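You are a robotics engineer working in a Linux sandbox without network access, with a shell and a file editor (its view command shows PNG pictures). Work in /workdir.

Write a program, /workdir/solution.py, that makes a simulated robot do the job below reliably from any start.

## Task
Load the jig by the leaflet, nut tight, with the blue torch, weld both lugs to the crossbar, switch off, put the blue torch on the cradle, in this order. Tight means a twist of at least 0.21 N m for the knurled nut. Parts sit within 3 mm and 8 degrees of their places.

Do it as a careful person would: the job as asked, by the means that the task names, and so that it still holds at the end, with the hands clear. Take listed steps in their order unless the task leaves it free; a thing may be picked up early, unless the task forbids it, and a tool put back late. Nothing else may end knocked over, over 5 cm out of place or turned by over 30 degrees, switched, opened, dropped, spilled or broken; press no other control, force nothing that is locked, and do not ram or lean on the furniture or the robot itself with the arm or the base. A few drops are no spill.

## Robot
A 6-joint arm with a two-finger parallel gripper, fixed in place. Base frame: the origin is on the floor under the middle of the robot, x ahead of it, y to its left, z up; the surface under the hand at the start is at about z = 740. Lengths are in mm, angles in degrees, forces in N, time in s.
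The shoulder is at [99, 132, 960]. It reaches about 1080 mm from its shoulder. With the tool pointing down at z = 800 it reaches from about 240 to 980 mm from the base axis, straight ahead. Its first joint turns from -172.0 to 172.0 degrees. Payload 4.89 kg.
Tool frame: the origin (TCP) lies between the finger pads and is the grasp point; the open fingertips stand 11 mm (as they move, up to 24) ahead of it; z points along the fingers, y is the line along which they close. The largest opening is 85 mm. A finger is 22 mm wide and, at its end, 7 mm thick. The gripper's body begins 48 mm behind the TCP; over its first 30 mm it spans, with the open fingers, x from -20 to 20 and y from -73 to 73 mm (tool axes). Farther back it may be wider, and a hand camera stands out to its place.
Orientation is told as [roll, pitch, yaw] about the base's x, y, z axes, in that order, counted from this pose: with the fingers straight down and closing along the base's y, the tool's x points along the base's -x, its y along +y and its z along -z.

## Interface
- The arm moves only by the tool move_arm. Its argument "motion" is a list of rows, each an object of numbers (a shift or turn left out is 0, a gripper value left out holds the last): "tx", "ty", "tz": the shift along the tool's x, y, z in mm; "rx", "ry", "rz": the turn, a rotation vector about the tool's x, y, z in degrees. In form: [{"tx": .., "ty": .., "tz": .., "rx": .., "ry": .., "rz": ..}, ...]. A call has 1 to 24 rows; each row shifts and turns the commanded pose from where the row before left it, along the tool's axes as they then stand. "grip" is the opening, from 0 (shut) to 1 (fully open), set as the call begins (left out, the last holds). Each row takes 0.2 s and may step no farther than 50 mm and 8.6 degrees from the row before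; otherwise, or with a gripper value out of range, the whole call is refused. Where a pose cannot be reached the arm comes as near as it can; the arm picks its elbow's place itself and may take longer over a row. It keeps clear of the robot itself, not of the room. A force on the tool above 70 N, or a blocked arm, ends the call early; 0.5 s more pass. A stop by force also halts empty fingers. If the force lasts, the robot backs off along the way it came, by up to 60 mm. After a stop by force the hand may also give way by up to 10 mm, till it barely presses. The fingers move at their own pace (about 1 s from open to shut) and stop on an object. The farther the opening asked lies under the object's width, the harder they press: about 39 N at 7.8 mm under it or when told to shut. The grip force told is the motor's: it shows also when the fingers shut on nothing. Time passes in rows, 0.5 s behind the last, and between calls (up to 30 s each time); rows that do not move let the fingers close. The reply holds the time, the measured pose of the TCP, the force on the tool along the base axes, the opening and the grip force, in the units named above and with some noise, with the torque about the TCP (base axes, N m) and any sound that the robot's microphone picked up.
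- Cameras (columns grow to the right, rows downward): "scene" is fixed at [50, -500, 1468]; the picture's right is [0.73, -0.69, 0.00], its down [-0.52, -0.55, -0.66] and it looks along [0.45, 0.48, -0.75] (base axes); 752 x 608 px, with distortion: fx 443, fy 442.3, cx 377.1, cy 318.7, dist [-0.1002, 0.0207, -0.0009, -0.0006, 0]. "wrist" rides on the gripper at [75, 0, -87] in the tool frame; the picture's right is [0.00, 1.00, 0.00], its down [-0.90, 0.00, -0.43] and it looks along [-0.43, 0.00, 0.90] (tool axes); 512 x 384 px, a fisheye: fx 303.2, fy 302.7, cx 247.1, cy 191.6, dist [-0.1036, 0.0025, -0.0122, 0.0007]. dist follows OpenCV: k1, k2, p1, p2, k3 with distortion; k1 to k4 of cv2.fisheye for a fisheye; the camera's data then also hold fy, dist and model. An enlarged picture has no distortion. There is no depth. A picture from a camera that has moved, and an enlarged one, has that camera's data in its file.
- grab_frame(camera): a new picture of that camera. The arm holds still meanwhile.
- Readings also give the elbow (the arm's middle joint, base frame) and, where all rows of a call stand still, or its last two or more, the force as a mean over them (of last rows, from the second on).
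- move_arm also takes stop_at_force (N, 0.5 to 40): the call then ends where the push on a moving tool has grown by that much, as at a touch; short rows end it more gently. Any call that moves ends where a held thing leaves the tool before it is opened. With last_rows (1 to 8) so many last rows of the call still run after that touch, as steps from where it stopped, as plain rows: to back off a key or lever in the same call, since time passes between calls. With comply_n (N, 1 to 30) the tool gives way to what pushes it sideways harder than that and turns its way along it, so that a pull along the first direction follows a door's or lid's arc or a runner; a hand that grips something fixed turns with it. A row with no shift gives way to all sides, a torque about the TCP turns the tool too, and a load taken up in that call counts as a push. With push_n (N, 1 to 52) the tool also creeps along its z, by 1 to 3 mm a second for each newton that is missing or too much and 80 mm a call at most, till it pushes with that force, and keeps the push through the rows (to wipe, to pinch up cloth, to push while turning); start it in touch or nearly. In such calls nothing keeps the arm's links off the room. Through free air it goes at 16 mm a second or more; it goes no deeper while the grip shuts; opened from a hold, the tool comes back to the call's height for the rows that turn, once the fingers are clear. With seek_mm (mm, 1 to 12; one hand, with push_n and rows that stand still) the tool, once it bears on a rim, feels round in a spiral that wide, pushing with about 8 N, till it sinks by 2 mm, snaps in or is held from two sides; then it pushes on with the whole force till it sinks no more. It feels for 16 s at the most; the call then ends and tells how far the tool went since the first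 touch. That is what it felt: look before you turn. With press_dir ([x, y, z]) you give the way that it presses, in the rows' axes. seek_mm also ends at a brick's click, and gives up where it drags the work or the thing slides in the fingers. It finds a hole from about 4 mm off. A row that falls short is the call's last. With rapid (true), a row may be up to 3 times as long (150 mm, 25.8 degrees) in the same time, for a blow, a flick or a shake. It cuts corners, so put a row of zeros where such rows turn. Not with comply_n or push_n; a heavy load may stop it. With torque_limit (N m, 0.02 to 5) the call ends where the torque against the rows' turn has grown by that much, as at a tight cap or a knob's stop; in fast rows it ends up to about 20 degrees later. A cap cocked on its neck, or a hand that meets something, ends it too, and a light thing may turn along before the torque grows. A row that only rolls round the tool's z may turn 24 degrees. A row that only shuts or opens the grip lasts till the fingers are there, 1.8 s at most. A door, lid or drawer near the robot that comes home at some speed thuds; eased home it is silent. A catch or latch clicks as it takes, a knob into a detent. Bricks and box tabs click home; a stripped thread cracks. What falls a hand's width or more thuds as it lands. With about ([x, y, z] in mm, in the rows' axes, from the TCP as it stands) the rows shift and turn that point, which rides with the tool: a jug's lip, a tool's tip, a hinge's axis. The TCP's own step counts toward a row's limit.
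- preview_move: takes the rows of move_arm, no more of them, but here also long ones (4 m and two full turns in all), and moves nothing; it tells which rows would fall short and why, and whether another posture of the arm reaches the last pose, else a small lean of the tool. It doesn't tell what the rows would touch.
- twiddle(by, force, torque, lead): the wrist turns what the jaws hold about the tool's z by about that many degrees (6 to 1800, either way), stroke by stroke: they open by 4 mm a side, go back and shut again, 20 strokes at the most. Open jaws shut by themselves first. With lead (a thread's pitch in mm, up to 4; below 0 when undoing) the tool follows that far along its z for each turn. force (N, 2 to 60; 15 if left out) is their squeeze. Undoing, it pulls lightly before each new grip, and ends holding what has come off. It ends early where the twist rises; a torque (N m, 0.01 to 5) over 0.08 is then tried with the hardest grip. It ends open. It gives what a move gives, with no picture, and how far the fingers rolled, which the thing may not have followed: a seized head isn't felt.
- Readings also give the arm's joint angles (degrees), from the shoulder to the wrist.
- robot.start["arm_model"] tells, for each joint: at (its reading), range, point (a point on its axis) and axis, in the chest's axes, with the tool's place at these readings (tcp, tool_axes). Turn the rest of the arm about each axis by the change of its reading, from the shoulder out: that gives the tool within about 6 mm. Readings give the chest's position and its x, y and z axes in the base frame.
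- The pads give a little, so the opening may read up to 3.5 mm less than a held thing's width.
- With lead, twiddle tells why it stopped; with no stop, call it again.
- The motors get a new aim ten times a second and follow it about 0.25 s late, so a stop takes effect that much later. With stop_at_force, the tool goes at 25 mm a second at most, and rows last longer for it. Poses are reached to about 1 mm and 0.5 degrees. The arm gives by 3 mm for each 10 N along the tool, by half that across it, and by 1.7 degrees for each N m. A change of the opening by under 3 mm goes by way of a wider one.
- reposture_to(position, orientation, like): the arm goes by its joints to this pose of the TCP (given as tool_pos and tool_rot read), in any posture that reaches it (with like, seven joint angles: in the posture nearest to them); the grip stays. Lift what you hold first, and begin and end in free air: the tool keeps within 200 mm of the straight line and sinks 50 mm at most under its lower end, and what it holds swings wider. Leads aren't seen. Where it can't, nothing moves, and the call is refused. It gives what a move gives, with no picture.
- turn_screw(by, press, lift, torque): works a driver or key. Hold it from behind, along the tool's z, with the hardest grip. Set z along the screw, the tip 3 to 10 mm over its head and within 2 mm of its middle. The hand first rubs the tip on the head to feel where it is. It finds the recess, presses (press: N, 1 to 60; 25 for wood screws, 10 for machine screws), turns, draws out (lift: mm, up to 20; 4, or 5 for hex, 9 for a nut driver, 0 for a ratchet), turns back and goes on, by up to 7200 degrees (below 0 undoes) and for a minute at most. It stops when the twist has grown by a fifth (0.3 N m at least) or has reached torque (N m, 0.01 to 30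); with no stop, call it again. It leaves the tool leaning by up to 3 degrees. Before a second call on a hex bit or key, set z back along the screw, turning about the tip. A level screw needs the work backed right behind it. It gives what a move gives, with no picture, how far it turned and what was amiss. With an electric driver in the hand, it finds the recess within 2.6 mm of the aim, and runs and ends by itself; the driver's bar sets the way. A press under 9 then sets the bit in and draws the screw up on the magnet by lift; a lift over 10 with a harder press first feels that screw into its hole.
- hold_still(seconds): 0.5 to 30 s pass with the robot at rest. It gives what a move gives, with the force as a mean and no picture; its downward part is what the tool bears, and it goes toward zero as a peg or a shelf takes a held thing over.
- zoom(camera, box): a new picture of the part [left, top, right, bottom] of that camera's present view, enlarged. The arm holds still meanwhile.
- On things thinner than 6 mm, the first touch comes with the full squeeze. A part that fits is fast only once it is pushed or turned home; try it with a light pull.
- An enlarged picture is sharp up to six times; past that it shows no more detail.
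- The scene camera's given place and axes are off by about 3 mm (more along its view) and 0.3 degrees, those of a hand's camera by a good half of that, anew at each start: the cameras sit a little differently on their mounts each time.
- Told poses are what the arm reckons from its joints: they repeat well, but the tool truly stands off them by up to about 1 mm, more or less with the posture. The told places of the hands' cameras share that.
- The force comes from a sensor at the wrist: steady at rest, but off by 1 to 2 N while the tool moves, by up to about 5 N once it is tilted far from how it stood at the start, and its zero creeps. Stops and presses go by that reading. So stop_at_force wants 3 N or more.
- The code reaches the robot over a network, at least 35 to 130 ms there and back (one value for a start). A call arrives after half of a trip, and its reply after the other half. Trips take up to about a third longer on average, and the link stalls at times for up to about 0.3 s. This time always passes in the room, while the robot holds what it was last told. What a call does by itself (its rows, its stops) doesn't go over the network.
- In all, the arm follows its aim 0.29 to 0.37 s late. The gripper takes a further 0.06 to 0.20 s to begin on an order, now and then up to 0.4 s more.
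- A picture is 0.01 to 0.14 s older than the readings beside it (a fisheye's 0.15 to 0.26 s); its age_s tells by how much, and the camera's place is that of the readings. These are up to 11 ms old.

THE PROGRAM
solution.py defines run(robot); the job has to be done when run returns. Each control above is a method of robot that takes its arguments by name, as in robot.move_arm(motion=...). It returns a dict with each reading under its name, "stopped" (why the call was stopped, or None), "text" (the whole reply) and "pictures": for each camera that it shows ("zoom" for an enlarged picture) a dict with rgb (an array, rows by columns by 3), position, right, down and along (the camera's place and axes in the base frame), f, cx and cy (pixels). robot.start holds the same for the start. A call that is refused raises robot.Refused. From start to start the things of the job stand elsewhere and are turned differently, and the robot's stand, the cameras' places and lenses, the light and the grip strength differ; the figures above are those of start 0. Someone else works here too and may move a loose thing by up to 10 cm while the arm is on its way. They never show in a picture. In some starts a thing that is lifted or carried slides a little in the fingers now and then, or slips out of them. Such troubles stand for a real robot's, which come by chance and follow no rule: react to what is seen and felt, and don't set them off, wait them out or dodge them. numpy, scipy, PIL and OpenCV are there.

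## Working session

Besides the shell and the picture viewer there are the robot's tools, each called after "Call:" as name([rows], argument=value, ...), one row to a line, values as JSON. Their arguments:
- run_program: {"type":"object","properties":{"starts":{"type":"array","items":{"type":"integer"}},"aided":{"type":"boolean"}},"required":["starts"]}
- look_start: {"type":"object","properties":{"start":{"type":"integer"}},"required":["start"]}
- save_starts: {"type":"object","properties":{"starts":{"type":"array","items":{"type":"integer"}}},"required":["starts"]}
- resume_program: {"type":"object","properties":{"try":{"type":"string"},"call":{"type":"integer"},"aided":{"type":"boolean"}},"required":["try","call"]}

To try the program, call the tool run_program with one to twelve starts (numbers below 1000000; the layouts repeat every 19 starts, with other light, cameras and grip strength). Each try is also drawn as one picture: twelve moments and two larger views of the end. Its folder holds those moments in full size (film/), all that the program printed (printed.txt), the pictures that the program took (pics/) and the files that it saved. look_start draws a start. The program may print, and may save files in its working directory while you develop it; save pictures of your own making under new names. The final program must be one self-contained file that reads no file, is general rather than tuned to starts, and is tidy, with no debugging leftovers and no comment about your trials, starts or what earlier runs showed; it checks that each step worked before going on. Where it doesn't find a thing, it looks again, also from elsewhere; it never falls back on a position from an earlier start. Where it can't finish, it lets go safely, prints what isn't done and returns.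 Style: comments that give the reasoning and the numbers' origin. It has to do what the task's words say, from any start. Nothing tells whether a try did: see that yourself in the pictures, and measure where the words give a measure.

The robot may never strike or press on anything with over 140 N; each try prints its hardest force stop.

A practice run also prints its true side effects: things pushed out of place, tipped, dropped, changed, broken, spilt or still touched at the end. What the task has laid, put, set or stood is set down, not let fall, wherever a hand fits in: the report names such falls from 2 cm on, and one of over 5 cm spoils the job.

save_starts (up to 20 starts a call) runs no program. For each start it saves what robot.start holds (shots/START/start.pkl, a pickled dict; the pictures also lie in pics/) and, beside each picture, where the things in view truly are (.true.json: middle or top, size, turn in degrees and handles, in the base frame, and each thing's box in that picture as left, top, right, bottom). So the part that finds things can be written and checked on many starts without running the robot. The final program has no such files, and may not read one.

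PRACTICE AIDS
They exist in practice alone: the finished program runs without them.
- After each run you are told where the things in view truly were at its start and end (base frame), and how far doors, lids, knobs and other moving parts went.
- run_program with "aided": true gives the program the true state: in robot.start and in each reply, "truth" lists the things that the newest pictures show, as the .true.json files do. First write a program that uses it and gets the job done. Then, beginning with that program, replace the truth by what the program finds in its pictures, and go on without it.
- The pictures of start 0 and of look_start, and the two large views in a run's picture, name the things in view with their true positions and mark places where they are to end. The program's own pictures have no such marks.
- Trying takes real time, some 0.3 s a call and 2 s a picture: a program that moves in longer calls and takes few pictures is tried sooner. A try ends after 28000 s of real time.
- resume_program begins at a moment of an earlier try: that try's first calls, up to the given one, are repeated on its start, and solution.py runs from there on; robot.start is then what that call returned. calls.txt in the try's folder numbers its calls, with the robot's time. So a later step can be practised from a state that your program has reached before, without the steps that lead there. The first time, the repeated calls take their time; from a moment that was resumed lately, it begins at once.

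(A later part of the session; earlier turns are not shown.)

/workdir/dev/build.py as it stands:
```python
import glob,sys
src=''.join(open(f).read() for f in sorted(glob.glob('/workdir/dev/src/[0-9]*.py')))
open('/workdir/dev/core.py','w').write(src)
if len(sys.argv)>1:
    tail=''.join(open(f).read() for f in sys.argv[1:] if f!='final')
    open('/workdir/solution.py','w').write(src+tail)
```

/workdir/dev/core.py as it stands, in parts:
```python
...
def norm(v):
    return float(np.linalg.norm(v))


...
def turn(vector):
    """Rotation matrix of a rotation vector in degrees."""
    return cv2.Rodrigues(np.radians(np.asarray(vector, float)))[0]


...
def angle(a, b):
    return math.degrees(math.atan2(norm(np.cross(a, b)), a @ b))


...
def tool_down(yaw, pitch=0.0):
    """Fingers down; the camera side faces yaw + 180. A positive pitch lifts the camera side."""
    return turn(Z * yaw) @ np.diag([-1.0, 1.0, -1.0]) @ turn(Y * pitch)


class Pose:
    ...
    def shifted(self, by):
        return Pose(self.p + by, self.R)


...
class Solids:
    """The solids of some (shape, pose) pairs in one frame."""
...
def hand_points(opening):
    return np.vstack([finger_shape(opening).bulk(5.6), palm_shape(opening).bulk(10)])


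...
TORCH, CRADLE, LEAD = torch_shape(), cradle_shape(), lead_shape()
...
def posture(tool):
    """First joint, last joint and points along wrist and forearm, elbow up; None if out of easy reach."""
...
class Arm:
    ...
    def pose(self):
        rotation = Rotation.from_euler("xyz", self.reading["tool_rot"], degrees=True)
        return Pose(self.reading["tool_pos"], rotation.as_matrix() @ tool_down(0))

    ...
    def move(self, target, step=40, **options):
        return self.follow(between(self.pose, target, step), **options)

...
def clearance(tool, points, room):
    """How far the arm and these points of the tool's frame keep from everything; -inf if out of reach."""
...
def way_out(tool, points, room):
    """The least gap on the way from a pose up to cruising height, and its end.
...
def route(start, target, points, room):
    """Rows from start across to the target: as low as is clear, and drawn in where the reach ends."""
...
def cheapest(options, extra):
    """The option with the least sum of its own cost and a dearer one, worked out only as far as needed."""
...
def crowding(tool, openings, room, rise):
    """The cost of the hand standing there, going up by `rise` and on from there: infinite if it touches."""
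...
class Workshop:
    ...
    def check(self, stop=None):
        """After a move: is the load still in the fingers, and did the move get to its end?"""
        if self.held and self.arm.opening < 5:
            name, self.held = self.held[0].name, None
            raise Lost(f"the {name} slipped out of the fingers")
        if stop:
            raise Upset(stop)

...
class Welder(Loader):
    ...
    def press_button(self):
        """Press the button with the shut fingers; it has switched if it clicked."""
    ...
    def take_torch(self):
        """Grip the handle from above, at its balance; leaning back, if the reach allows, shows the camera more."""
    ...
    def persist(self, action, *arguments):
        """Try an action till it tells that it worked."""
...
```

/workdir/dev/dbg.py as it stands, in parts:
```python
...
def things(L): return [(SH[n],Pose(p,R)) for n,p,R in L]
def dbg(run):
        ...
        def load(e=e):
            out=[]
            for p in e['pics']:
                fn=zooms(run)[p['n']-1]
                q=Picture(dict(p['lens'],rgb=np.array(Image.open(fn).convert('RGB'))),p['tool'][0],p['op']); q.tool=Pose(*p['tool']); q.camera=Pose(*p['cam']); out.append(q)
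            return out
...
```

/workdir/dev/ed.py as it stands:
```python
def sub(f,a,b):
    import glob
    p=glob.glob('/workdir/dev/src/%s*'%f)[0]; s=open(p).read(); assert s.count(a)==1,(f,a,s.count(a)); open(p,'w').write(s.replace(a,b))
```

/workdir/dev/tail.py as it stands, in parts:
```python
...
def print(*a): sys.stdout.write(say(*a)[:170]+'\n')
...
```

Call:
run_program(starts=[104,115,116,117,118,119,120,121,122,131])

```text
start 104: the program ran to its end; ended at 936 s after 382 calls; force stops 0; side effects: none; picture: runs/026_start104/film.png
truly, at the start (base frame, mm): crossbar middle [657.0, -332.0, 760.0], turned -140.0 degrees; locating pin middle [479.0, -409.0, 793.0], turned -78.0 degrees; pivot bush middle [799.0, -462.0, 765.0], turned -159.0 degrees; copper spacer middle [169.0, -731.0, 750.0], turned -80.0 degrees; lug plate middle [298.0, -760.0, 763.0], turned -154.0 degrees; locating pin middle [948.0, -236.0, 777.0], turned -145.0 degrees; pivot bush middle [851.0, -307.0, 750.0], turned -139.0 degrees; copper spacer middle [523.0, -655.0, 750.0], turned 90.0 degrees; lug plate middle [226.0, -795.0, 763.0], turned -154.0 degrees; clamp strap middle [774.0, -284.0, 764.0], turned -136.0 degrees; knurled nut middle [844.0, -410.0, 748.0], turned 61.0 degrees; blue torch middle [479.0, -808.0, 807.0], turned -135.0 degrees; cradle top [460.0, -827.0, 819.0], turned -135.0 degrees; blue pin board middle [744.0, -202.0, 754.0], turned -136.0 degrees
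truly, at the end (base frame, mm): crossbar middle [546.0, -446.0, 782.0], turned -135.0 degrees; locating pin middle [485.0, -385.0, 779.0], turned -108.0 degrees; pivot bush middle [485.0, -385.0, 787.0], turned -158.0 degrees; lug plate middle [482.0, -444.0, 780.0], turned -135.0 degrees; locating pin middle [605.0, -506.0, 779.0], turned -175.0 degrees; pivot bush middle [605.0, -506.0, 787.0], turned 170.0 degrees; lug plate middle [546.0, -508.0, 780.0], turned -135.0 degrees; clamp strap middle [572.0, -420.0, 807.0], turned -135.0 degrees; knurled nut middle [571.0, -418.0, 820.0], turned 116.0 degrees; blue torch middle [480.0, -808.0, 807.0], turned -135.0 degrees; cradle top [460.0, -827.0, 819.0], turned -135.0 degrees; red torch button middle [494.0, -795.0, 856.0], slid to -0.0 (shut 0.0, open 4.0); blue lug board middle [319.0, -750.0, 752.0], turned -154.0 degrees
truly, parts that move: red torch button slides from 0 (shut) to 4 (open) mm: -0 at the start, -0 to 4 on the way, -0 at the end
[382 t936] The job is done.

start 115: the program ran to its end; ended at 967 s after 426 calls; force stops 0; side effects: none; picture: runs/026_start115/film.png
truly, at the start (base frame, mm): crossbar middle [567.0, 217.0, 760.0], turned -96.0 degrees; locating pin middle [641.0, 117.0, 793.0], turned 122.0 degrees; pivot bush middle [746.0, 299.0, 765.0], turned 41.0 degrees; copper spacer middle [477.0, -203.0, 750.0], turned -31.0 degrees; lug plate middle [531.0, -249.0, 763.0], turned -99.0 degrees; locating pin middle [448.0, 317.0, 777.0], turned 49.0 degrees; pivot bush middle [462.0, 108.0, 765.0], turned 19.0 degrees; copper spacer middle [631.0, -333.0, 750.0], turned 64.0 degrees; lug plate middle [518.0, -327.0, 763.0], turned -99.0 degrees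; clamp strap middle [680.0, 345.0, 764.0], turned -90.0 degrees; knurled nut middle [796.0, 353.0, 748.0], turned 23.0 degrees; blue torch middle [810.0, -234.0, 807.0], turned -90.0 degrees; cradle top [810.0, -260.0, 819.0], turned -90.0 degrees; blue lug board middle [535.0, -226.0, 752.0], turned -99.0 degrees
truly, at the end (base frame, mm): crossbar middle [601.0, 70.0, 782.0], turned -90.0 degrees; locating pin middle [515.0, 70.0, 779.0], turned 92.0 degrees; pivot bush middle [685.0, 70.0, 787.0], turned 42.0 degrees; lug plate middle [555.0, 26.0, 780.0], turned -90.0 degrees; locating pin middle [685.0, 70.0, 779.0], turned 49.0 degrees; pivot bush middle [515.0, 70.0, 787.0], turned -12.0 degrees; copper spacer middle [645.0, 27.0, 766.0], turned 94.0 degrees; lug plate middle [645.0, 26.0, 780.0], turned -90.0 degrees; clamp strap middle [601.0, 107.0, 807.0], turned -90.0 degrees; knurled nut middle [600.0, 108.0, 820.0], turned 50.0 degrees; blue torch middle [810.0, -233.0, 807.0], turned -90.0 degrees; cradle top [810.0, -260.0, 819.0], turned -90.0 degrees; red torch button middle [810.0, -214.0, 856.0], slid to -0.0 (shut 0.0, open 4.0); blue lug board middle [535.0, -226.0, 752.0], turned -99.0 degrees
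truly, parts that move: red torch button slides from 0 (shut) to 4 (open) mm: -0 at the start, -0 to 4 on the way, -0 at the end
[345 t810] Once more: the torch slid in the fingers
[368 t856] Once more: the torch slid in the fingers
[426 t967] The job is done.

start 116: the program ran to its end; ended at 935 s after 383 calls; force stops 0; side effects: none; picture: runs/026_start116/film.png
truly, at the start (base frame, mm): crossbar middle [690.0, -401.0, 760.0], turned -126.0 degrees; locating pin middle [719.0, -100.0, 789.0], turned -58.0 degrees; pivot bush middle [910.0, -307.0, 765.0], turned -44.0 degrees; copper spacer middle [288.0, -673.0, 762.0], turned 164.0 degrees; lug plate middle [195.0, -700.0, 763.0], turned -155.0 degrees; locating pin middle [621.0, -201.0, 789.0], turned -8.0 degrees; pivot bush middle [685.0, -582.0, 765.0], turned -172.0 degrees; copper spacer middle [552.0, -710.0, 750.0], turned 153.0 degrees; lug plate middle [122.0, -733.0, 763.0], turned -155.0 degrees; clamp strap middle [778.0, -318.0, 764.0], turned -135.0 degrees; knurled nut middle [851.0, -190.0, 751.0], turned 76.0 degrees; blue torch middle [443.0, -844.0, 807.0], turned -135.0 degrees; cradle top [425.0, -863.0, 819.0], turned -135.0 degrees
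truly, at the end (base frame, mm): crossbar middle [509.0, -479.0, 782.0], turned -135.0 degrees; locating pin middle [569.0, -541.0, 779.0], turned -88.0 degrees; pivot bush middle [569.0, -540.0, 787.0], turned -43.0 degrees; lug plate middle [446.0, -480.0, 780.0], turned -135.0 degrees; locating pin middle [449.0, -420.0, 779.0], turned -68.0 degrees; pivot bush middle [449.0, -420.0, 787.0], turned -173.0 degrees; lug plate middle [510.0, -544.0, 780.0], turned -135.0 degrees; clamp strap middle [536.0, -454.0, 807.0], turned -135.0 degrees; knurled nut middle [536.0, -454.0, 820.0], turned 112.0 degrees; blue torch middle [443.0, -844.0, 807.0], turned -135.0 degrees; cradle top [425.0, -863.0, 819.0], turned -135.0 degrees; red torch button middle [457.0, -830.0, 856.0], slid to -0.0 (shut 0.0, open 4.0); blue lug board middle [216.0, -690.0, 752.0], turned -155.0 degrees; leaflet middle [814.0, -723.0, 873.0], turned -122.0 degrees
truly, parts that move: red torch button slides from 0 (shut) to 4 (open) mm: -0 at the start, -0 to 4 on the way, -0 at the end
[383 t935] The job is done.

start 117: the program ran to its end; ended at 1146 s after 492 calls; force stops 0; side effects: none; picture: runs/026_start117/film.png
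truly, at the start (base frame, mm): crossbar middle [544.0, -173.0, 760.0], turned -137.0 degrees; locating pin middle [695.0, -320.0, 777.0], turned 91.0 degrees; pivot bush middle [631.0, 20.0, 750.0], turned -136.0 degrees; copper spacer middle [144.0, -477.0, 756.0], turned 18.0 degrees; lug plate middle [226.0, -503.0, 763.0], turned -160.0 degrees; locating pin middle [508.0, -327.0, 793.0], turned -16.0 degrees; pivot bush middle [849.0, -83.0, 765.0], turned -36.0 degrees; copper spacer middle [324.0, -304.0, 750.0], turned -164.0 degrees; lug plate middle [151.0, -531.0, 763.0], turned -160.0 degrees; clamp strap middle [736.0, -202.0, 764.0], turned -138.0 degrees; knurled nut middle [827.0, -224.0, 748.0], turned -122.0 degrees; blue torch middle [408.0, -667.0, 807.0], turned -135.0 degrees; cradle top [389.0, -686.0, 819.0], turned -135.0 degrees; red torch button middle [422.0, -653.0, 856.0], slid to -0.0 (shut 0.0, open 4.0); blue lug board middle [248.0, -495.0, 752.0], turned -160.0 degrees
truly, at the end (base frame, mm): crossbar middle [475.0, -305.0, 782.0], turned -135.0 degrees; locating pin middle [534.0, -364.0, 779.0], turned 71.0 degrees; pivot bush middle [414.0, -244.0, 787.0], turned -97.0 degrees; copper spacer middle [475.0, -366.0, 766.0], turned 79.0 degrees; lug plate middle [411.0, -303.0, 780.0], turned -135.0 degrees; locating pin middle [414.0, -244.0, 779.0], turned -75.0 degrees; pivot bush middle [534.0, -364.0, 787.0], turned -21.0 degrees; copper spacer middle [412.0, -302.0, 766.0], turned 16.0 degrees; lug plate middle [475.0, -366.0, 780.0], turned -135.0 degrees; clamp strap middle [500.0, -278.0, 807.0], turned -135.0 degrees; knurled nut middle [501.0, -277.0, 820.0], turned -66.0 degrees; blue torch middle [408.0,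 -668.0, 807.0], turned -135.0 degrees; cradle top [389.0, -686.0, 819.0], turned -135.0 degrees; red torch button middle [422.0, -654.0, 856.0], slid to -0.0 (shut 0.0, open 4.0); blue lug board middle [248.0, -495.0, 752.0], turned -159.0 degrees
truly, parts that move: red torch button slides from 0 (shut) to 4 (open) mm: -0 at the start, -0 to 4 on the way, -0 at the end
[64 t133] Once more: the pin slipped out of the fingers
[222 t484] Once more: the spacer slipped out of the fingers
[257 t551] Once more: the spacer slipped out of the fingers
[258 t552] Once more: stopped in row 1: the held thing left the tool; the commanded pose is now the measured one
[492 t1146] The job is done.

start 118: the program ran to its end; ended at 907 s after 380 calls; force stops 0; side effects: none; picture: runs/026_start118/film.png
truly, at the start (base frame, mm): crossbar middle [677.0, -301.0, 760.0], turned -130.0 degrees; locating pin middle [815.0, -332.0, 777.0], turned -43.0 degrees; pivot bush middle [865.0, -217.0, 777.0], turned 137.0 degrees; copper spacer middle [236.0, -503.0, 750.0], turned -91.0 degrees; lug plate middle [267.0, -588.0, 763.0], turned -134.0 degrees; locating pin middle [517.0, -364.0, 793.0], turned -148.0 degrees; pivot bush middle [822.0, -141.0, 777.0], turned 171.0 degrees; copper spacer middle [469.0, -549.0, 750.0], turned -144.0 degrees; lug plate middle [212.0, -646.0, 763.0], turned -134.0 degrees; clamp strap middle [787.0, -251.0, 764.0], turned -135.0 degrees; knurled nut middle [960.0, -157.0, 748.0], turned 164.0 degrees; blue torch middle [479.0, -738.0, 807.0], turned -135.0 degrees; cradle top [460.0, -756.0, 819.0], turned -135.0 degrees
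truly, at the end (base frame, mm): crossbar middle [545.0, -374.0, 782.0], turned -135.0 degrees; locating pin middle [605.0, -434.0, 779.0], turned -29.0 degrees; pivot bush middle [484.0, -314.0, 787.0], turned 122.0 degrees; lug plate middle [482.0, -373.0, 780.0], turned -135.0 degrees; locating pin middle [484.0, -314.0, 779.0], turned -164.0 degrees; pivot bush middle [605.0, -434.0, 787.0], turned 125.0 degrees; lug plate middle [545.0, -437.0, 780.0], turned -136.0 degrees; clamp strap middle [571.0, -348.0, 807.0], turned -135.0 degrees; knurled nut middle [571.0, -348.0, 820.0], turned 146.0 degrees; blue torch middle [479.0, -737.0, 807.0], turned -135.0 degrees; cradle top [460.0, -756.0, 819.0], turned -135.0 degrees; red torch button middle [493.0, -724.0, 856.0], slid to -0.0 (shut 0.0, open 4.0); blue lug board middle [283.0, -571.0, 752.0], turned -134.0 degrees
truly, parts that move: red torch button slides from 0 (shut) to 4 (open) mm: -0 at the start, -0 to 4 on the way, -0 at the end
[380 t906] The job is done.

start 119: the program ran to its end; ended at 1230 s after 468 calls; force stops 0; side effects: none; picture: runs/026_start119/film.png
truly, at the start (base frame, mm): crossbar middle [748.0, 207.0, 760.0], turned -90.0 degrees; locating pin middle [781.0, 100.0, 793.0], turned -34.0 degrees; pivot bush middle [589.0, 183.0, 765.0], turned 15.0 degrees; copper spacer middle [711.0, -344.0, 750.0], turned -123.0 degrees; lug plate middle [605.0, -228.0, 763.0], turned -96.0 degrees; locating pin middle [686.0, 601.0, 751.0], turned 160.0 degrees; pivot bush middle [712.0, 309.0, 765.0], turned -99.0 degrees; copper spacer middle [719.0, -251.0, 750.0], turned 136.0 degrees; lug plate middle [597.0, -307.0, 763.0], turned -96.0 degrees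; clamp strap middle [797.0, 369.0, 764.0], turned -98.0 degrees; knurled nut middle [890.0, 327.0, 748.0], turned -105.0 degrees; blue torch middle [910.0, -234.0, 807.0], turned -90.0 degrees; cradle top [910.0, -260.0, 819.0], turned -90.0 degrees; blue lug board middle [608.0, -205.0, 752.0], turned -96.0 degrees; red torch button middle [910.0, -214.0, 856.0], slid to -0.0 (shut 0.0, open 4.0)
truly, at the end (base frame, mm): crossbar middle [701.0, 71.0, 782.0], turned -90.0 degrees; locating pin middle [615.0, 70.0, 779.0], turned -64.0 degrees; pivot bush middle [615.0, 71.0, 787.0], turned 45.0 degrees; lug plate middle [655.0, 26.0, 780.0], turned -90.0 degrees; locating pin middle [785.0, 70.0, 779.0], turned 165.0 degrees; pivot bush middle [786.0, 70.0, 787.0], turned -132.0 degrees; lug plate middle [745.0, 26.0, 780.0], turned -90.0 degrees; clamp strap middle [701.0, 107.0, 807.0], turned -90.0 degrees; knurled nut middle [700.0, 108.0, 820.0], turned -24.0 degrees; blue torch middle [911.0, -234.0, 807.0], turned -90.0 degrees; cradle top [910.0, -260.0, 819.0], turned -90.0 degrees; red torch button middle [911.0, -215.0, 856.0], slid to -0.0 (shut 0.0, open 4.0); blue lug board middle [608.0, -205.0, 752.0], turned -96.0 degrees
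truly, parts that move: red torch button slides from 0 (shut) to 4 (open) mm: -0 at the start, -0 to 4 on the way, -0 at the end
[69 t210] Once more: the pin slipped out of the fingers
[410 t1113] Once more: the torch slid in the fingers
[468 t1230] The job is done.

start 120: the program ran to its end; ended at 926 s after 413 calls; force stops 0; side effects: none; picture: runs/026_start120/film.png
truly, at the start (base frame, mm): crossbar middle [595.0, -218.0, 760.0], turned 46.0 degrees; locating pin middle [524.0, -370.0, 793.0], turned 13.0 degrees; pivot bush middle [859.0, -260.0, 765.0], turned -151.0 degrees; copper spacer middle [158.0, -662.0, 750.0], turned 145.0 degrees; lug plate middle [309.0, -518.0, 763.0], turned -135.0 degrees; locating pin middle [885.0, -65.0, 777.0], turned 34.0 degrees; pivot bush middle [738.0, -127.0, 777.0], turned 35.0 degrees; copper spacer middle [444.0, -541.0, 750.0], turned 74.0 degrees; lug plate middle [253.0, -575.0, 763.0], turned -135.0 degrees; clamp strap middle [757.0, -178.0, 764.0], turned -132.0 degrees; knurled nut middle [885.0, -169.0, 748.0], turned -129.0 degrees; blue torch middle [443.0, -702.0, 807.0], turned -135.0 degrees; cradle top [425.0, -721.0, 819.0], turned -135.0 degrees; blue lug board middle [326.0, -501.0, 752.0], turned -135.0 degrees; red torch button middle [457.0, -689.0, 856.0], slid to -0.0 (shut 0.0, open 4.0)
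truly, at the end (base frame, mm): crossbar middle [510.0, -340.0, 782.0], turned 45.0 degrees; locating pin middle [449.0, -279.0, 779.0], turned -2.0 degrees; pivot bush middle [570.0, -400.0, 787.0], turned -173.0 degrees; lug plate middle [447.0, -338.0, 780.0], turned -135.0 degrees; locating pin middle [569.0, -400.0, 779.0], turned 19.0 degrees; pivot bush middle [450.0, -279.0, 787.0], turned 20.0 degrees; lug plate middle [510.0, -402.0, 780.0], turned -135.0 degrees; clamp strap middle [536.0, -313.0, 807.0], turned -135.0 degrees; knurled nut middle [536.0, -312.0, 820.0], turned -87.0 degrees; blue torch middle [444.0, -702.0, 807.0], turned -135.0 degrees; cradle top [425.0, -721.0, 819.0], turned -135.0 degrees; blue lug board middle [326.0, -501.0, 752.0], turned -135.0 degrees; red torch button middle [458.0, -689.0, 856.0], slid to -0.0 (shut 0.0, open 4.0)
truly, parts that move: red torch button slides from 0 (shut) to 4 (open) mm: -0 at the start, -0 to 4 on the way, -0 at the end
[155 t298] Once more: the spacer has been moved
[413 t926] The job is done.

start 121: the program ran to its end; ended at 905 s after 381 calls; force stops 0; side effects: none; picture: runs/026_start121/film.png
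truly, at the start (base frame, mm): crossbar middle [130.0, 589.0, 760.0], turned 135.0 degrees; locating pin middle [127.0, 905.0, 777.0], turned -124.0 degrees; pivot bush middle [122.0, 460.0, 765.0], turned -92.0 degrees; copper spacer middle [543.0, 383.0, 750.0], turned -136.0 degrees; lug plate middle [507.0, 319.0, 763.0], turned -71.0 degrees; locating pin middle [86.0, 694.0, 789.0], turned -109.0 degrees; pivot bush middle [19.0, 552.0, 765.0], turned -175.0 degrees; copper spacer middle [412.0, 612.0, 750.0], turned 102.0 degrees; lug plate middle [533.0, 243.0, 763.0], turned -71.0 degrees; clamp strap middle [153.0, 773.0, 764.0], turned -58.0 degrees; knurled nut middle [141.0, 850.0, 760.0], turned 23.0 degrees; blue torch middle [632.0, 443.0, 807.0], turned -45.0 degrees; cradle top [651.0, 424.0, 819.0], turned -45.0 degrees; blue pin board middle [67.0, 761.0, 754.0], turned -58.0 degrees
truly, at the end (base frame, mm): crossbar middle [269.0, 510.0, 782.0], turned 135.0 degrees; locating pin middle [329.0, 570.0, 779.0], turned -169.0 degrees; pivot bush middle [209.0, 450.0, 787.0], turned -61.0 degrees; copper spacer middle [332.0, 510.0, 766.0], turned -16.0 degrees; lug plate middle [268.0, 447.0, 780.0], turned -45.0 degrees; locating pin middle [209.0, 449.0, 779.0], turned -138.0 degrees; pivot bush middle [329.0, 570.0, 787.0], turned 123.0 degrees; copper spacer middle [268.0, 447.0, 766.0], turned 131.0 degrees; lug plate middle [332.0, 510.0, 780.0], turned -45.0 degrees; clamp strap middle [242.0, 536.0, 807.0], turned -45.0 degrees; knurled nut middle [242.0, 536.0, 820.0], turned -70.0 degrees; blue torch middle [632.0, 443.0, 807.0], turned -45.0 degrees; cradle top [651.0, 424.0, 819.0], turned -45.0 degrees; red torch button middle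 [619.0, 457.0, 856.0], slid to -0.0 (shut 0.0, open 4.0); blue lug board middle [500.0, 341.0, 752.0], turned -71.0 degrees
truly, parts that move: red torch button slides from 0 (shut) to 4 (open) mm: -0 at the start, -0 to 4 on the way, -0 at the end
[381 t905] The job is done.

start 122: the program ran to its end; ended at 932 s after 417 calls; force stops 0; side effects: none; picture: runs/026_start122/film.png
truly, at the start (base frame, mm): crossbar middle [693.0, 289.0, 760.0], turned -95.0 degrees; locating pin middle [659.0, 149.0, 793.0], turned -14.0 degrees; pivot bush middle [503.0, 444.0, 777.0], turned -177.0 degrees; copper spacer middle [602.0, -56.0, 750.0], turned 36.0 degrees; lug plate middle [541.0, -149.0, 763.0], turned -91.0 degrees; locating pin middle [451.0, 356.0, 777.0], turned -78.0 degrees; pivot bush middle [551.0, 494.0, 777.0], turned -2.0 degrees; copper spacer middle [634.0, -213.0, 750.0], turned 35.0 degrees; lug plate middle [540.0, -229.0, 763.0], turned -91.0 degrees; clamp strap middle [696.0, 428.0, 764.0], turned -84.0 degrees; knurled nut middle [722.0, 554.0, 760.0], turned -67.0 degrees; blue torch middle [810.0, -184.0, 807.0], turned -90.0 degrees; cradle top [810.0, -210.0, 819.0], turned -90.0 degrees; blue pin board middle [612.0, 455.0, 754.0], turned -84.0 degrees
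truly, at the end (base frame, mm): crossbar middle [601.0, 120.0, 782.0], turned -90.0 degrees; locating pin middle [515.0, 120.0, 779.0], turned -40.0 degrees; pivot bush middle [515.0, 120.0, 787.0], turned 158.0 degrees; copper spacer middle [555.0, 76.0, 766.0], turned -54.0 degrees; lug plate middle [555.0, 76.0, 780.0], turned -90.0 degrees; locating pin middle [685.0, 120.0, 779.0], turned -108.0 degrees; pivot bush middle [685.0, 120.0, 787.0], turned -32.0 degrees; copper spacer middle [645.0, 77.0, 766.0], turned -55.0 degrees; lug plate middle [645.0, 76.0, 780.0], turned -90.0 degrees; clamp strap middle [600.0, 158.0, 807.0], turned 90.0 degrees; knurled nut middle [600.0, 158.0, 820.0], turned -156.0 degrees; blue torch middle [810.0, -184.0, 807.0], turned -90.0 degrees; cradle top [810.0, -210.0, 819.0], turned -90.0 degrees; blue lug board middle [541.0, -126.0, 752.0], turned -91.0 degrees; red torch button middle [810.0, -164.0, 856.0], slid to -0.0 (shut 0.0, open 4.0)
truly, parts that move: red torch button slides from 0 (shut) to 4 (open) mm: -0 at the start, -0 to 4 on the way, -0 at the end
[183 t348] Once more: the spacer has been moved
[417 t932] The job is done.

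start 131: the program ran to its end; ended at 896 s after 382 calls; force stops 0; side effects: none; picture: runs/026_start131/film.png
truly, at the start (base frame, mm): crossbar middle [525.0, -350.0, 760.0], turned -137.0 degrees; locating pin middle [361.0, -463.0, 793.0], turned 98.0 degrees; pivot bush middle [616.0, -371.0, 765.0], turned 50.0 degrees; copper spacer middle [448.0, -832.0, 750.0], turned 62.0 degrees; lug plate middle [187.0, -710.0, 763.0], turned -142.0 degrees; locating pin middle [613.0, -506.0, 777.0], turned 157.0 degrees; pivot bush middle [795.0, -223.0, 765.0], turned -33.0 degrees; copper spacer middle [74.0, -783.0, 750.0], turned -137.0 degrees; lug plate middle [124.0, -759.0, 763.0], turned -142.0 degrees; clamp strap middle [689.0, -343.0, 764.0], turned -135.0 degrees; knurled nut middle [829.0, -276.0, 748.0], turned -69.0 degrees; blue torch middle [372.0, -844.0, 807.0], turned -135.0 degrees; cradle top [354.0, -863.0, 819.0], turned -135.0 degrees; blue lug board middle [205.0, -696.0, 752.0], turned -142.0 degrees; red torch button middle [386.0, -830.0, 856.0], slid to -0.0 (shut 0.0, open 4.0)
truly, at the end (base frame, mm): crossbar middle [439.0, -481.0, 782.0], turned -135.0 degrees; locating pin middle [378.0, -420.0, 779.0], turned 54.0 degrees; pivot bush middle [379.0, -420.0, 787.0], turned -39.0 degrees; lug plate middle [375.0, -480.0, 780.0], turned -135.0 degrees; locating pin middle [498.0, -541.0, 779.0], turned 127.0 degrees; pivot bush middle [498.0, -541.0, 787.0], turned -62.0 degrees; lug plate middle [439.0, -544.0, 780.0], turned -135.0 degrees; clamp strap middle [465.0, -454.0, 807.0], turned -135.0 degrees; knurled nut middle [465.0, -454.0, 820.0], turned -11.0 degrees; blue torch middle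 [372.0, -844.0, 807.0], turned -135.0 degrees; cradle top [354.0, -863.0, 819.0], turned -135.0 degrees; red torch button middle [386.0, -831.0, 856.0], slid to -0.0 (shut 0.0, open 4.0); blue lug board middle [205.0, -696.0, 752.0], turned -142.0 degrees
truly, parts that move: red torch button slides from 0 (shut) to 4 (open) mm: -0 at the start, -0 to 4 on the way, -0 at the end
[382 t896] The job is done.
```

```bash
cd /workdir; for s in 115 119; do echo == $s; grep -v "^  #" runs/026_start$s/log.txt | sed -n '/try_weld/,$p' | cut -c1-130; done; echo; grep -E "^  #(25[5-9]) " runs/026_start117/log.txt | cut -c1-230; echo; sed -n '/try_switch_off/,$p' runs/026_start104/log.txt | grep -v zoom | cut -c1-150 | head -36; sed -n 352,372p runs/025_start104/calls.txt | tr '\n' ';'
```

```text
== 115
[303 t726] == try_weld 
[307 t732] torch [209.8 -330.9  80.3] [-0.3 -0.3 -0.1]
[315 t746] torch [209.5 -330.8  80.7] [-0.3 -0.3 -0.0]
[326 t767] hand torch [-0.7 -0.1 0.0] [0.2 0.3 -0.2] 0.82
[332 t783] bead [0.47 0.59 0.58 0.68 0.68 0.59 0.67 0.56]
[332 t783] == try_weld 
[337 t789] hand torch [-1.3 0.1 5.3] [-0.2 2.9 0.2] 0.77
[340 t797] hand torch [0.1 -0.1 -0.7] [-0.2 0.0 0.1] 0.85
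[345 t810] Once more: the torch slid in the fingers
[349 t815] torch [210.5 -330.4  79.1] [-0.1 0.1 -0.2]
[357 t831] bead [0. 0. 0. 0. 0. 0. 0. 0.]
[360 t835] hand torch [-1.8 -0.1 4.0] [-0.0 5.0 -0.1] 0.77
[363 t843] hand torch [-0.0 -0.1 -0.4] [-0.1 0.1 0.1] 0.86
[368 t856] Once more: the torch slid in the fingers
[372 t861] torch [211.4 -329.5  79.4] [-0.0 0.0 0.1]
[380 t877] bead [0.   0.   0.   0.   0.   0.   0.   0.03]
[383 t881] hand torch [-0.5 -0.1 0.0] [-0.0 0.4 -0.1] 0.82
[389 t897] bead [0.35 0.42 0.44 0.48 0.47 0.42 0.49 0.44]
[389 t897] == try_switch_off 
[391 t900] hand torch [-0.0 -0.1 0.1] [-0.1 0.2 0.0] 0.87
[400 t918] torch [210.4 -330.7  79.1] [-0.0 0.2 -0.4]
[404 t928] == try_put_away 
[408 t932] torch [210.4 -330.7  79.0] [0.0 0.5 -0.3]
[416 t946] hand torch [-0.1 -0.2 -0.1] [-0.2 0.1 0.0] 0.84
[425 t964] torch [209.8 -330.5  79.3] [-0.1 0.2 -0.2]
[425 t964] == try_empty_hand 
[425 t964] == withdraw 
[426 t967] The job is done.
[426 t967] cpu 88
== 119
[368 t1022] == try_weld 
[372 t1028] torch [210.9 -330.7  79.0] [0.0 -0.3 0.1]
[380 t1042] torch [211.4 -330.8  78.7] [0.1 -0.2 0.2]
[391 t1064] hand torch [-0.8 0.1 2.7] [-0.1 3.1 0.2] 0.81
[397 t1084] bead [0.46 0.3  0.36 0.42 0.55 0.56 0.55 0.69]
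[397 t1084] == try_weld 
[402 t1091] hand torch [-0.7 -0.0 2.6] [0.0 2.1 0.0] 0.79
[405 t1099] hand torch [0.1 -0.0 0.0] [-0.1 -0.0 0.1] 0.85
[410 t1113] Once more: the torch slid in the fingers
[414 t1118] torch [210.6 -329.4  79.1] [-0.2 -0.1 0.1]
[422 t1135] bead [0. 0. 0. 0. 0. 0. 0. 0.]
[425 t1140] hand torch [-0.6 0.1 -0.4] [0.2 0.4 -0.1] 0.88
[431 t1156] bead [0.41 0.42 0.4  0.51 0.44 0.43 0.42 0.42]
[431 t1156] == try_switch_off 
[433 t1160] hand torch [-0.1 0.1 -0.1] [0.0 0.2 0.1] 0.89
[442 t1178] torch [210.9 -330.7  79.3] [-0.4 -0.1 -0.1]
[446 t1188] == try_put_away 
[450 t1193] torch [209.7 -329.5  80.9] [-0.8 -0.2 -0.4]
[458 t1208] hand torch [-1.8 0.1 -0.2] [0.2 0.4 -0.2] 0.87
[467 t1227] torch [211.3 -330.2  79.3] [-0.3 0.0 0.0]
[467 t1227] == try_empty_hand 
[467 t1227] == withdraw 
[468 t1230] The job is done.
[468 t1230] cpu 314

  #255 t547 move 8 {'stop_at_force': 6} J[146.9 -389.0  13.5] rot[0.2 -30.6 -15.3] F[1.0 3.6 2.0] T[-0.4, 0.27, -0.29] op44.4 g0  
  #256 t549 move 1 {'grip': 0.0} J[146.8 -389.1  13.7] rot[0.2 -30.6 -15.7] F[1.2 3.4 1.9] T[-0.36, 0.27, -0.26] op27.8 g28  
  #257 t551 move 8 {'stop_at_force': 15} J[146.7 -388.8  45.0] rot[-0.3 -30.4 -15.1] F[1.2 2.8 1.6] T[-0.32, 0.26, -0.27] op0.0 g17  
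  #258 t552 move 8 {'stop_at_force': 15} J[146.7 -388.8  45.1] rot[-0.3 -30.4 -15.1] F[1.4 3.1 1.5] T[-0.34, 0.31, -0.26] op0.0 g22 stopped in row 1: the held thing left the tool; the commanded pose is now the measured one 
  #259 t555 move 8 {'stop_at_force': 15} J[146.6 -389.0 115.4] rot[-0.3 -30.4 -15.1] F[1.3 3.3 1.4] T[-0.39, 0.29, -0.28] op0.0 g21  

[345 t861] == try_switch_off 
  #346 t864 move 12  J[209.1 -293.8 172.1] rot[ 0.3  -9.8 -135.5] F[1.7 1.2 -4.5] T[-0.09, 0.22, -0.02] op30.0 g32  
[347 t864] hand torch [-0.0 0.0 -0.1] [0.0 0.0 -0.2] 0.89
  #348 t868 move 14 {'stop_at_force': 6} J[209.1 -319.9 111.2] rot[ 0.4 -10.1 -135.5] F[0.7 1.4 -4.4] T[-0.14, 0.05, 0.05] op30.0 g32  
  #349 t869 move 1  J[209.2 -320.9 111.4] rot[ 0.4 -10.2 -135.5] F[1.3 0.7 -4.4] T[-0.06, 0.14, 0.03] op30.0 g32  
  #350 t874 move 19 {'stop_at_force': 8} J[209.9 -319.9  89.0] rot[ 0.1  -9.8 -134.8] F[0.7 0.6 -1.7] T[-0.2, 0.15, 0.06] op30.0 g31 stopped in row 19
  #351 t875 move 1 {'grip': 0.64} J[210.0 -319.7  89.0] rot[-0.3 -10.4 -134.7] F[1.4 1.5 -0.6] T[-0.18, 0.23, 0.01] op54.4 g0  
  #352 t878 move 9 {'stop_at_force': 15} J[210.3 -320.1 128.7] rot[-0.3 -10.4 -134.7] F[0.5 1.1 -0.8] T[-0.15, 0.11, 0.0] op54.4 g0  
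  #353 t881 move 10 {'grip': 1.0} J[80.1 -240.8 299.7] rot[0.4 -19.9 -90.4] F[0.9 0.3 -2.7] T[-0.15, 0.14, -0.03] op85.2 g0  
  #355 t883 move 7 {'grip': 1.0} J[221.3 -99.2 298.8] rot[-0.1 -20.2 -89.9] F[0.4 1.1 -1.3] T[-0.2, 0.06, 0.01] op85.2 g0  
[356 t883] torch [210.0 -330.6  78.9] [-0.1 -0.2 0.2]
  #357 t886 move 6 {'grip': 0.0} J[211.4 -285.7 155.5] rot[ 0.1 -10.0 -104.6] F[0.5 0.7 -0.9] T[-0.11, 0.09, 0.01] op0.0 g26  
  #358 t888 move 4 {'stop_at_force': 6} J[210.9 -284.6 137.5] rot[ 0.1 -10.0 -104.6] F[0.5 1.2 -0.9] T[-0.14, 0.08, 0.04] op0.0 g26  
  #359 t892 move 17 {'stop_at_force': 10} J[210.8 -283.6 124.8] rot[-0.3  -9.9 -104.5] F[-0.5 2.1 8.3] T[-0.05, 0.03, 0.02] op0.0 g22  ['heard: click'
  #360 t893 move 4  J[210.9 -284.8 150.1] rot[ 0.1  -9.9 -105.1] F[0.8 0.9 -0.6] T[-0.12, 0.13, -0.02] op0.0 g26  
[360 t893] == try_put_away 
  #361 t896 move 8 {'grip': 1.0} J[80.5 -239.9 299.6] rot[-0.2 -19.8 -89.8] F[-0.6 1.1 -1.3] T[-0.21, -0.07, 0.01] op85.2 g0  
  #363 t898 move 7 {'grip': 1.0} J[221.0 -99.9 299.4] rot[-0.1 -20.4 -89.9] F[0.0 1.6 -0.4] T[-0.24, 0.02, -0.01] op85.2 g0  
[364 t898] torch [210.3 -330.4  78.6] [-0.2 0.0 0.2]
  #365 t902 move 8 {'grip': 0.64} J[209.9 -319.6 127.9] rot[-0.2 -10.0 -134.7] F[1.8 0.0 -0.3] T[0.01, 0.3, -0.02] op54.4 g0  
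  #366 t903 move 1  J[210.1 -320.4 128.7] rot[-0.2 -10.0 -134.6] F[1.6 1.2 -0.6] T[-0.16, 0.27, 0.01] op54.4 g0  
  #367 t905 move 9 {'stop_at_force': 6} J[210.5 -320.5  88.5] rot[ 0.3 -10.5 -134.7] F[1.0 0.8 -0.6] T[-0.09, 0.19, 0.01] op54.4 g0  
  #368 t907 move 1 {'grip': 0.0} J[210.3 -320.5  88.6] rot[ 0.3 -10.5 -134.8] F[0.8 1.3 0.0] T[-0.1, 0.22, 0.0] op30.0 g31  
  #369 t909 move 6 {'stop_at_force': 18} J[210.8 -321.1 118.1] rot[ 0.2  -9.8 -134.8] F[1.3 1.2 -4.6] T[-0.12, 0.17, 0.01] op30.0 g32  
  #370 t912 move 6 {'stop_at_force': 15} J[210.9 -293.5 171.0] rot[ 0.2  -9.8 -134.8] F[0.8 0.5 -5.0] T[-0.01, 0.09, -0.03] op30.0 g32  
  #371 t914 move 4  J[209.3 -294.7 172.6] rot[-0.2 -10.3 -135.2] F[1.4 1.1 -4.8] T[-0.09, 0.18, -0.01] op30.0 g32  
[372 t914] hand torch [-0.4 -0.1 -0.5] [0.0 0.3 0.1] 0.89
  #373 t918 move 14 {'stop_at_force': 6} J[209.6 -320.6 110.8] rot[ 0.3 -10.5 -135.3] F[1.4 1.0 -4.0] T[-0.11, 0.16, 0.01] op30.0 g32  
  #374 t919 move 1  J[209.6 -320.8 110.7] rot[ 0.3 -10.4 -134.8] F[1.6 1.3 -4.5] T[-0.15, 0.2, 0.01] op30.0 g32  
  #375 t924 move 19 {'stop_at_force': 8} J[209.7 -320.0  88.7] rot[ 0.3 -10.5 -135.3] F[0.0 1.4 -0.4] T[-0.18, 0.02, 0.06] op30.0 g32 stopped in row 1
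  #376 t925 move 1 {'grip': 0.64} J[209.6 -320.1  88.7] rot[ 0.3 -10.5 -135.3] F[1.2 1.6 -0.9] T[-0.23, 0.21, 0.04] op54.4 g0  
  #377 t928 move 9 {'stop_at_force': 15} J[209.1 -320.0 128.8] rot[ 0.3 -10.5 -135.3] F[0.4 0.7 -2.1] T[-0.12, 0.14, -0.01] op54.4 g0  
  #378 t930 move 10 {'grip': 1.0} J[81.5 -239.7 299.7] rot[-0.3 -19.8 -90.1] F[0.3 0.8 -1.6] T[-0.16, 0.04, -0.01] op85.2 g0  
  #380 t933 move 7 {'grip': 1.0} J[221.1 -99.7 300.1] rot[0.2 -20.1 -89.8] F[-0.3 0.9 -1.9] T[-0.19, 0.0, 0.04] op85.2 g0  
[381 t933] torch [210.3 -330.3  78.0] [0.1 0.1 -0.5]
[381 t933] == try_empty_hand 
352 867.0 s move_arm;353 868.1 s move_arm;354 872.5 s move_arm;355 874.0 s move_arm;356 876.6 s move_arm;357 879.5 s move_arm;358 879.6 s zoom;359 881.9 s move_arm;360 882.0 s zoom;361 884.7 s move_arm;362 886.4 s move_arm;363 890.8 s move_arm;364 892.5 s move_arm;365 894.9 s move_arm;366 895.0 s zoom;367 897.3 s move_arm;368 897.4 s zoom;369 899.8 s move_arm;370 899.9 s zoom;371 902.2 s move_arm;372 902.3 s zoom;
```

```bash
cd /workdir; python3 dev/build.py; cat > /tmp/r1.py <<'E'
import sys; sys.path.insert(0,'/workdir/dev')
from dbg import *
D=dbg('026_start104'); st=D['states'][360]
jig=Pose(*st['jig']); fixed=things(st['fixed'])
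start=Pose(jig((221,-99.9,299.4)),Rotation.from_euler('xyz',[-.1,-20.4,-89.9],degrees=True).as_matrix()@tool_down(0))
rng=np.random.default_rng(0)
t0=dict(fixed)[TORCH]
for k in range(25):
    torch=t0@Pose(rng.normal(0,1,3),turn(rng.normal(0,.5,3)))
    rest=[t for t in fixed if t[0] not in (TORCH,LEAD)]
    room=Solids(rest)
    options = [((20 - pitch) / 10, Pose((10, 0, 10), tool_down(180, pitch))) for pitch in range(20, -31, -5)]
    c,grip = cheapest(options, lambda grip: crowding(torch @ grip, (30, 54), room, 40))
    target=(torch@grip).shifted(Z*40)
    room=Solids(rest+[(TORCH,torch),(LEAD,torch)])
    g,top=way_out(target,hand_points(54),room)
    pts=np.vstack([hand_points(54),hand_points(85)])
    try: rows=route(start,top,pts,room); r=min(clearance(t,pts,room) for t in rows)
    except Upset: r='FAIL'
    print(c,round(angle(target.axis,-Z)),round(g,1),posture(target) is not None,posture(top) is not None,r)
E
OMP_NUM_THREADS=1 python3 /tmp/r1.py
```

```text
3.0 10 20 True True 20.0
2.5 5 20 True True 20.0
2.5 5 20 True True 20.0
3.0 10 20 True True 20.0
2.5 5 20 True True 20.0
3.0 10 20 True True 20.0
3.0 10 20 True True 19.995702096817368
2.5 6 20 True True 20.0
2.5 5 20 True True 20.0
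3.0 10 20 True True 20.0
2.5 5 20 True True 20.0
2.0 1 20 False False FAIL
2.5 5 20 True True 20.0
2.5 5 20 True True 20.0
3.0 10 20 True True 20.0
2.5 5 20 True True 20.0
2.5 5 20 True True 20.0
2.5 5 20 True True 20.0
2.5 5 20 True True 20.0
3.0 11 20 True True 20.0
2.5 5 20 True True 20.0
2.5 5 20 True True 20.0
2.5 6 20 True True 20.0
2.5 5 20 True True 20.0
2.5 5 20 True True 20.0
```

```bash
cd /workdir; cat > /tmp/r2.py <<'E'
import sys; sys.path.insert(0,'/workdir/dev')
from dbg import *
seen={}
for f in sorted(glob.glob('/workdir/runs/0[12][0-9]_*')):
    if not glob.glob(f+'/dbg.pkl'): continue
    s=int(f.split('start')[-1]); 
    try: S=pickle.load(open(f+'/dbg.pkl','rb'))['states']
    except Exception: continue
    for st in S.values():
        if st.get('home'): seen[s%19]=st
for l,st in sorted(seen.items()):
    torch=Pose(*st['home']); rest=[t for t in things(st['fixed']) if t[0] not in (TORCH,LEAD)]; room=Solids(rest)
    out=[]
    for pitch in range(20,-31,-5):
        grip=Pose((10, 0, 10), tool_down(180, pitch))
        if crowding(torch@grip,(30,54),room,40)==math.inf: continue
        ok=''
        for drop,pivot in ((0,0),(6,5),(6,-5),(12,10),(12,-10),(24,0)):
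            g=Pose(grip.p+Z*drop,turn(Y*pivot)@grip.R)
            ok+='+' if posture((torch@g).shifted(Z*30)) else '-'
        out.append('%d:%s'%(pitch,ok))
    print(l,round(norm(torch.p[:2])),*out[:5])
E
OMP_NUM_THREADS=1 python3 /tmp/r2.py; grep -h "hand torch" runs/*/log.txt | awk '{print $5,$6,$7,$8,$9,$10,$11}' | tr -d '[]' | awk '$3>2||$5>2||$5<-2'
```

```text
-1.8 0.0 4.9 -0.3 3.9 0.4 0.74
-1.8 0.0 4.5 -0.2 1.6 0.3 0.71
0.3 -0.1 5.5 -0.1 0.2 0.1 0.81
-1.3 0.1 5.3 -0.2 2.9 0.2 0.77
-1.8 -0.1 4.0 -0.0 5.0 -0.1 0.77
-0.8 0.1 2.7 -0.1 3.1 0.2 0.81
-0.7 -0.0 2.6 0.0 2.1 0.0 0.79
-1.5 -0.1 3.7 -0.1 3.3 0.1 0.79Traceback (most recent call last):
  File "/tmp/r2.py", line 10, in <module>
    if st.get('home'): seen[s%19]=st
       ^^^^^^
AttributeError: 'list' object has no attribute 'get'
```

```bash
cd /workdir; sed -i "s/if st.get('home')/if isinstance(st,dict) and st.get('home')/" /tmp/r2.py; OMP_NUM_THREADS=1 python3 /tmp/r2.py
```

```text
0 827 20:++++++ 15:++++++ 10:++++++ 5:++++++ 0:++++++
1 851 20:++++++ 15:++++++ 10:++++++ 5:++++++ 0:++++++
2 961 -20:++-+-+ -25:++++-+ -30:++++++
3 789 20:++++++ 15:++++++ 10:++++++ 5:++++++ 0:++++++
4 885 20:++++++ 15:++++++ 10:++++++ 5:++++++ 0:++++++
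5 947 15:++-+-- 10:++++-+ 5:++++++ 0:++++++ -5:++++++
6 838 20:++++++ 15:++++++ 10:++++++ 5:++++++ 0:++++++
7 777 20:++++++ 15:++++++ 10:++++++ 5:++++++ 0:++++++
8 837 20:++++++ 15:++++++ 10:++++++ 5:++++++ 0:++++++
9 947 -5:++-+-- -10:++++-+ -15:++++++ -20:++++++ -25:++++++
11 756 20:++++++ 15:++++++ 10:++++++ 5:++++++ 0:++++++
12 837 20:++++++ 15:++++++ 10:++++++ 5:++++++ 0:++++++
13 914 20:++++++ 15:++++++ 10:++++++ 5:++++++ 0:++++++
14 825 20:++++++ 15:++++++ 10:++++++ 5:++++++ 0:++++++
15 915 20:++++-+ 15:++++++ 10:++++++ 5:++++++ 0:++++++
16 775 20:++++++ 15:++++++ 10:++++++ 5:++++++ 0:++++++
17 933 0:++-+-+ -5:++++-+ -10:++++++ -15:++++++ -20:++++++
18 852 20:++++++ 15:++++++ 10:++++++ 5:++++++ 0:++++++
```

```bash
cd /workdir; for f in runs/017_* runs/026_* runs/016_*; do grep -B3 "slipped out" $f/log.txt | grep -v DROP | awk -v f=${f#runs/} '{print f, $0}' | sed -E 's/ rot\[[^]]*\] F\[[^]]*\] T\[[^]]*\]//' | cut -c1-150; done | grep -v -- "--" | head -70
```

```text
017_start102   #134 t255 move 1 {'grip': 0.0} J[-17.2 154.4 30.1] op40.0 g37  
017_start102   #135 t257 move 7 {'stop_at_force': 15} J[-16.8 154.2 55.2] op40.0 g37  
017_start102   #136 t260 move 8 {'stop_at_force': 15} J[-16.9 154.2 109.7] op0.0 g24 stopped in row 7: the held thing left the tool; the commanded pos
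017_start102 [136 t260] Once more: the crossbar slipped out of the fingers
017_start97   #230 t443 move 1 {'grip': 0.0} J[-65.6 -372.9  22.7] op44.0 g38  
017_start97   #231 t444 move 5 {'stop_at_force': 15} J[-65.3 -372.1  41.7] op44.0 g38  
017_start97   #232 t448 move 8 {'stop_at_force': 15} J[-65.3 -372.2 107.2] op0.0 g28 stopped in row 8: the held thing left the tool; the commanded pos
017_start97 [232 t448] Once more: the lug slipped out of the fingers
017_start98   #62 t120 move 1 {'grip': 0.0} J[168.3 144.3 50.1] op11.5 g36  
017_start98   #63 t123 move 10 {'stop_at_force': 15} J[169.0 144.5 87.1] op11.5 g36  
017_start98   #64 t125 move 7 {'stop_at_force': 15} J[169.0 144.9 118.0] op0.0 g26 stopped in row 4: the held thing left the tool; the commanded pose 
017_start98 [64 t125] Once more: the pin slipped out of the fingers
017_start98   #141 t301 move 9 {'stop_at_force': 6} J[111.0 420.4 30.2] op35.5 g0  
017_start98   #142 t303 move 1 {'grip': 0.0} J[111.0 420.5 30.0] op18.9 g36  
017_start98   #143 t305 move 9 {'stop_at_force': 15} J[111.1 420.5 58.7] op0.0 g29 stopped in row 9: the force on the tool changed by as much as was a
017_start98 [143 t305] Once more: the bush slipped out of the fingers
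017_start98   #250 t514 move 9 {'stop_at_force': 15} J[-117.8 -353.0  49.3] op28.2 g35  
017_start98   #251 t518 move 8 {'stop_at_force': 15} J[-117.7 -352.5 121.3] op28.2 g36  
017_start98   #252 t522 move 15  J[43.5 -46.2 114.4] op0.0 g29 stopped in row 15: the held thing left the tool; the commanded pose is now the measured
017_start98 [252 t522] Once more: the spacer slipped out of the fingers
017_start98   #305 t622 move 5 {'stop_at_force': 6} J[-32.6 -310.8  22.5] op60.2 g0  
017_start98   #306 t624 move 1 {'grip': 0.0} J[-32.7 -310.8  22.5] op44.2 g36  
017_start98   #307 t626 move 5 {'stop_at_force': 15} J[-33.7 -311.6  40.8] op0.0 g29 stopped in row 5: the held thing left the tool; the commanded pos
017_start98 [307 t626] Once more: the lug slipped out of the fingers
026_start117   #62 t127 move 1 {'grip': 0.0} J[168.9 144.7 50.6] op11.8 g29  
026_start117   #63 t130 move 10 {'stop_at_force': 15} J[168.9 145.2 88.6] op11.8 g29  
026_start117   #64 t133 move 7 {'stop_at_force': 15} J[168.6 144.9 155.7] op0.0 g22 stopped in row 7: the held thing left the tool; the commanded pose
026_start117 [64 t133] Once more: the pin slipped out of the fingers
026_start117   #220 t477 move 9 {'stop_at_force': 15} J[-116.7 -352.9  48.6] op28.1 g29  
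026_start117   #221 t480 move 8 {'stop_at_force': 15} J[-116.8 -353.0 121.0] op28.1 g29  
026_start117   #222 t484 move 15  J[45.9 -46.7 117.5] op0.0 g23 stopped in row 15: the held thing left the tool; the commanded pose is now the measure
026_start117 [222 t484] Once more: the spacer slipped out of the fingers
026_start117   #255 t547 move 8 {'stop_at_force': 6} J[146.9 -389.0  13.5] op44.4 g0  
026_start117   #256 t549 move 1 {'grip': 0.0} J[146.8 -389.1  13.7] op27.8 g28  
026_start117   #257 t551 move 8 {'stop_at_force': 15} J[146.7 -388.8  45.0] op0.0 g17  
026_start117 [257 t551] Once more: the spacer slipped out of the fingers
026_start119   #67 t202 move 8 {'stop_at_force': 15} J[-14.2 536.0 46.8] op11.6 g44  
026_start119   #68 t206 move 8 {'stop_at_force': 15} J[-14.7 535.4 123.5] op12.0 g44  
026_start119   #69 t210 move 18  J[65.8 -145.6 119.6] op0.0 g36 stopped in row 18: the held thing left the tool; the commanded pose is now the measure
026_start119 [69 t210] Once more: the pin slipped out of the fingers
```

```bash
cd /workdir; for f in runs/017_* runs/026_*; do grep -h "\] hand " $f/log.txt | tr -d '[]' | awk -v f=${f#runs/} '{d=sqrt($5*$5+$7*$7); if (d>2.2||$9>2||$9<-2) print f,$1,$4,$5,$7,$9,$11}'; done; for f in runs/017_* runs/026_*; do echo -n "${f#runs/}:$(grep -c 'slipped out' $f/log.txt) "; done
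```

```text
017_start112 352 torch 0.3 5.5 0.2 0.81
017_start97 210 spacer 0.3 2.9 -0.3 0.96
017_start98 98 pin -0.4 0.3 2.9 0.65
026_start115 337 torch -1.3 5.3 2.9 0.77
026_start115 360 torch -1.8 4.0 5.0 0.77
026_start116 164 spacer 0.6 3.5 -0.7 0.97
026_start119 391 torch -0.8 2.7 3.1 0.81
026_start119 402 torch -0.7 2.6 2.1 0.79
026_start122 382 torch -1.5 3.7 3.3 0.79
017_start100:0 017_start101:0 017_start102:1 017_start103:0 017_start112:0 017_start95:0 017_start96:0 017_start97:1 017_start98:4 017_start99:0 026_start104:0 026_start115:0 026_start116:0 026_start117:3 026_start118:0 026_start119:1 026_start120:0 026_start121:0 026_start122:0 026_start131:0 
```

```bash
cd /workdir; cat > /tmp/e8.py <<'E'
import sys; sys.path.insert(0,'/workdir/dev')
from ed import sub
sub('7','''        grip = cheapest(options, lambda grip: crowding(torch @ grip, (30, 54), room, 40))[1]
''','''        # The reach has to last a little higher than the hand goes now, in case the torch slides in the fingers.
        grip = cheapest(options, lambda grip: crowding(torch @ grip, (30, 54), room, 55))[1]
''')
E
python3 /tmp/e8.py; cat > /tmp/test_tdrop.py <<'E'
def test(j):
    j.stale=False
    j.press_button()
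    for up in (0,25,58):
        j.persist(lambda: j.take_torch() or True)
        j.arm.move(j.arm.pose.shifted(Z*up),10)
        j.arm.grip(45); j.arm.grip(0)
        print('dropped from',30+up, [l for l in j.arm.reading['text'].split('\n') if 'heard' in l])
        try: j.check()
        except Upset as e: print(e)
    j.persist(j.try_weld,45)
E
grep -E "== try_weld" runs/026_start118/log.txt;  python3 dev/resume.py 026_start118 $(grep -m1 -E "== try_weld" runs/026_start118/log.txt | tr -d '[' | cut -d' ' -f1) /tmp/test_tdrop.py
```

```text
[303 t748] == try_weld 
[332 t808] == try_weld 
states at [8, 52, 76, 100, 124, 148, 172, 196, 220, 244, 268, 291, 303, 332, 343, 358, 379]
```

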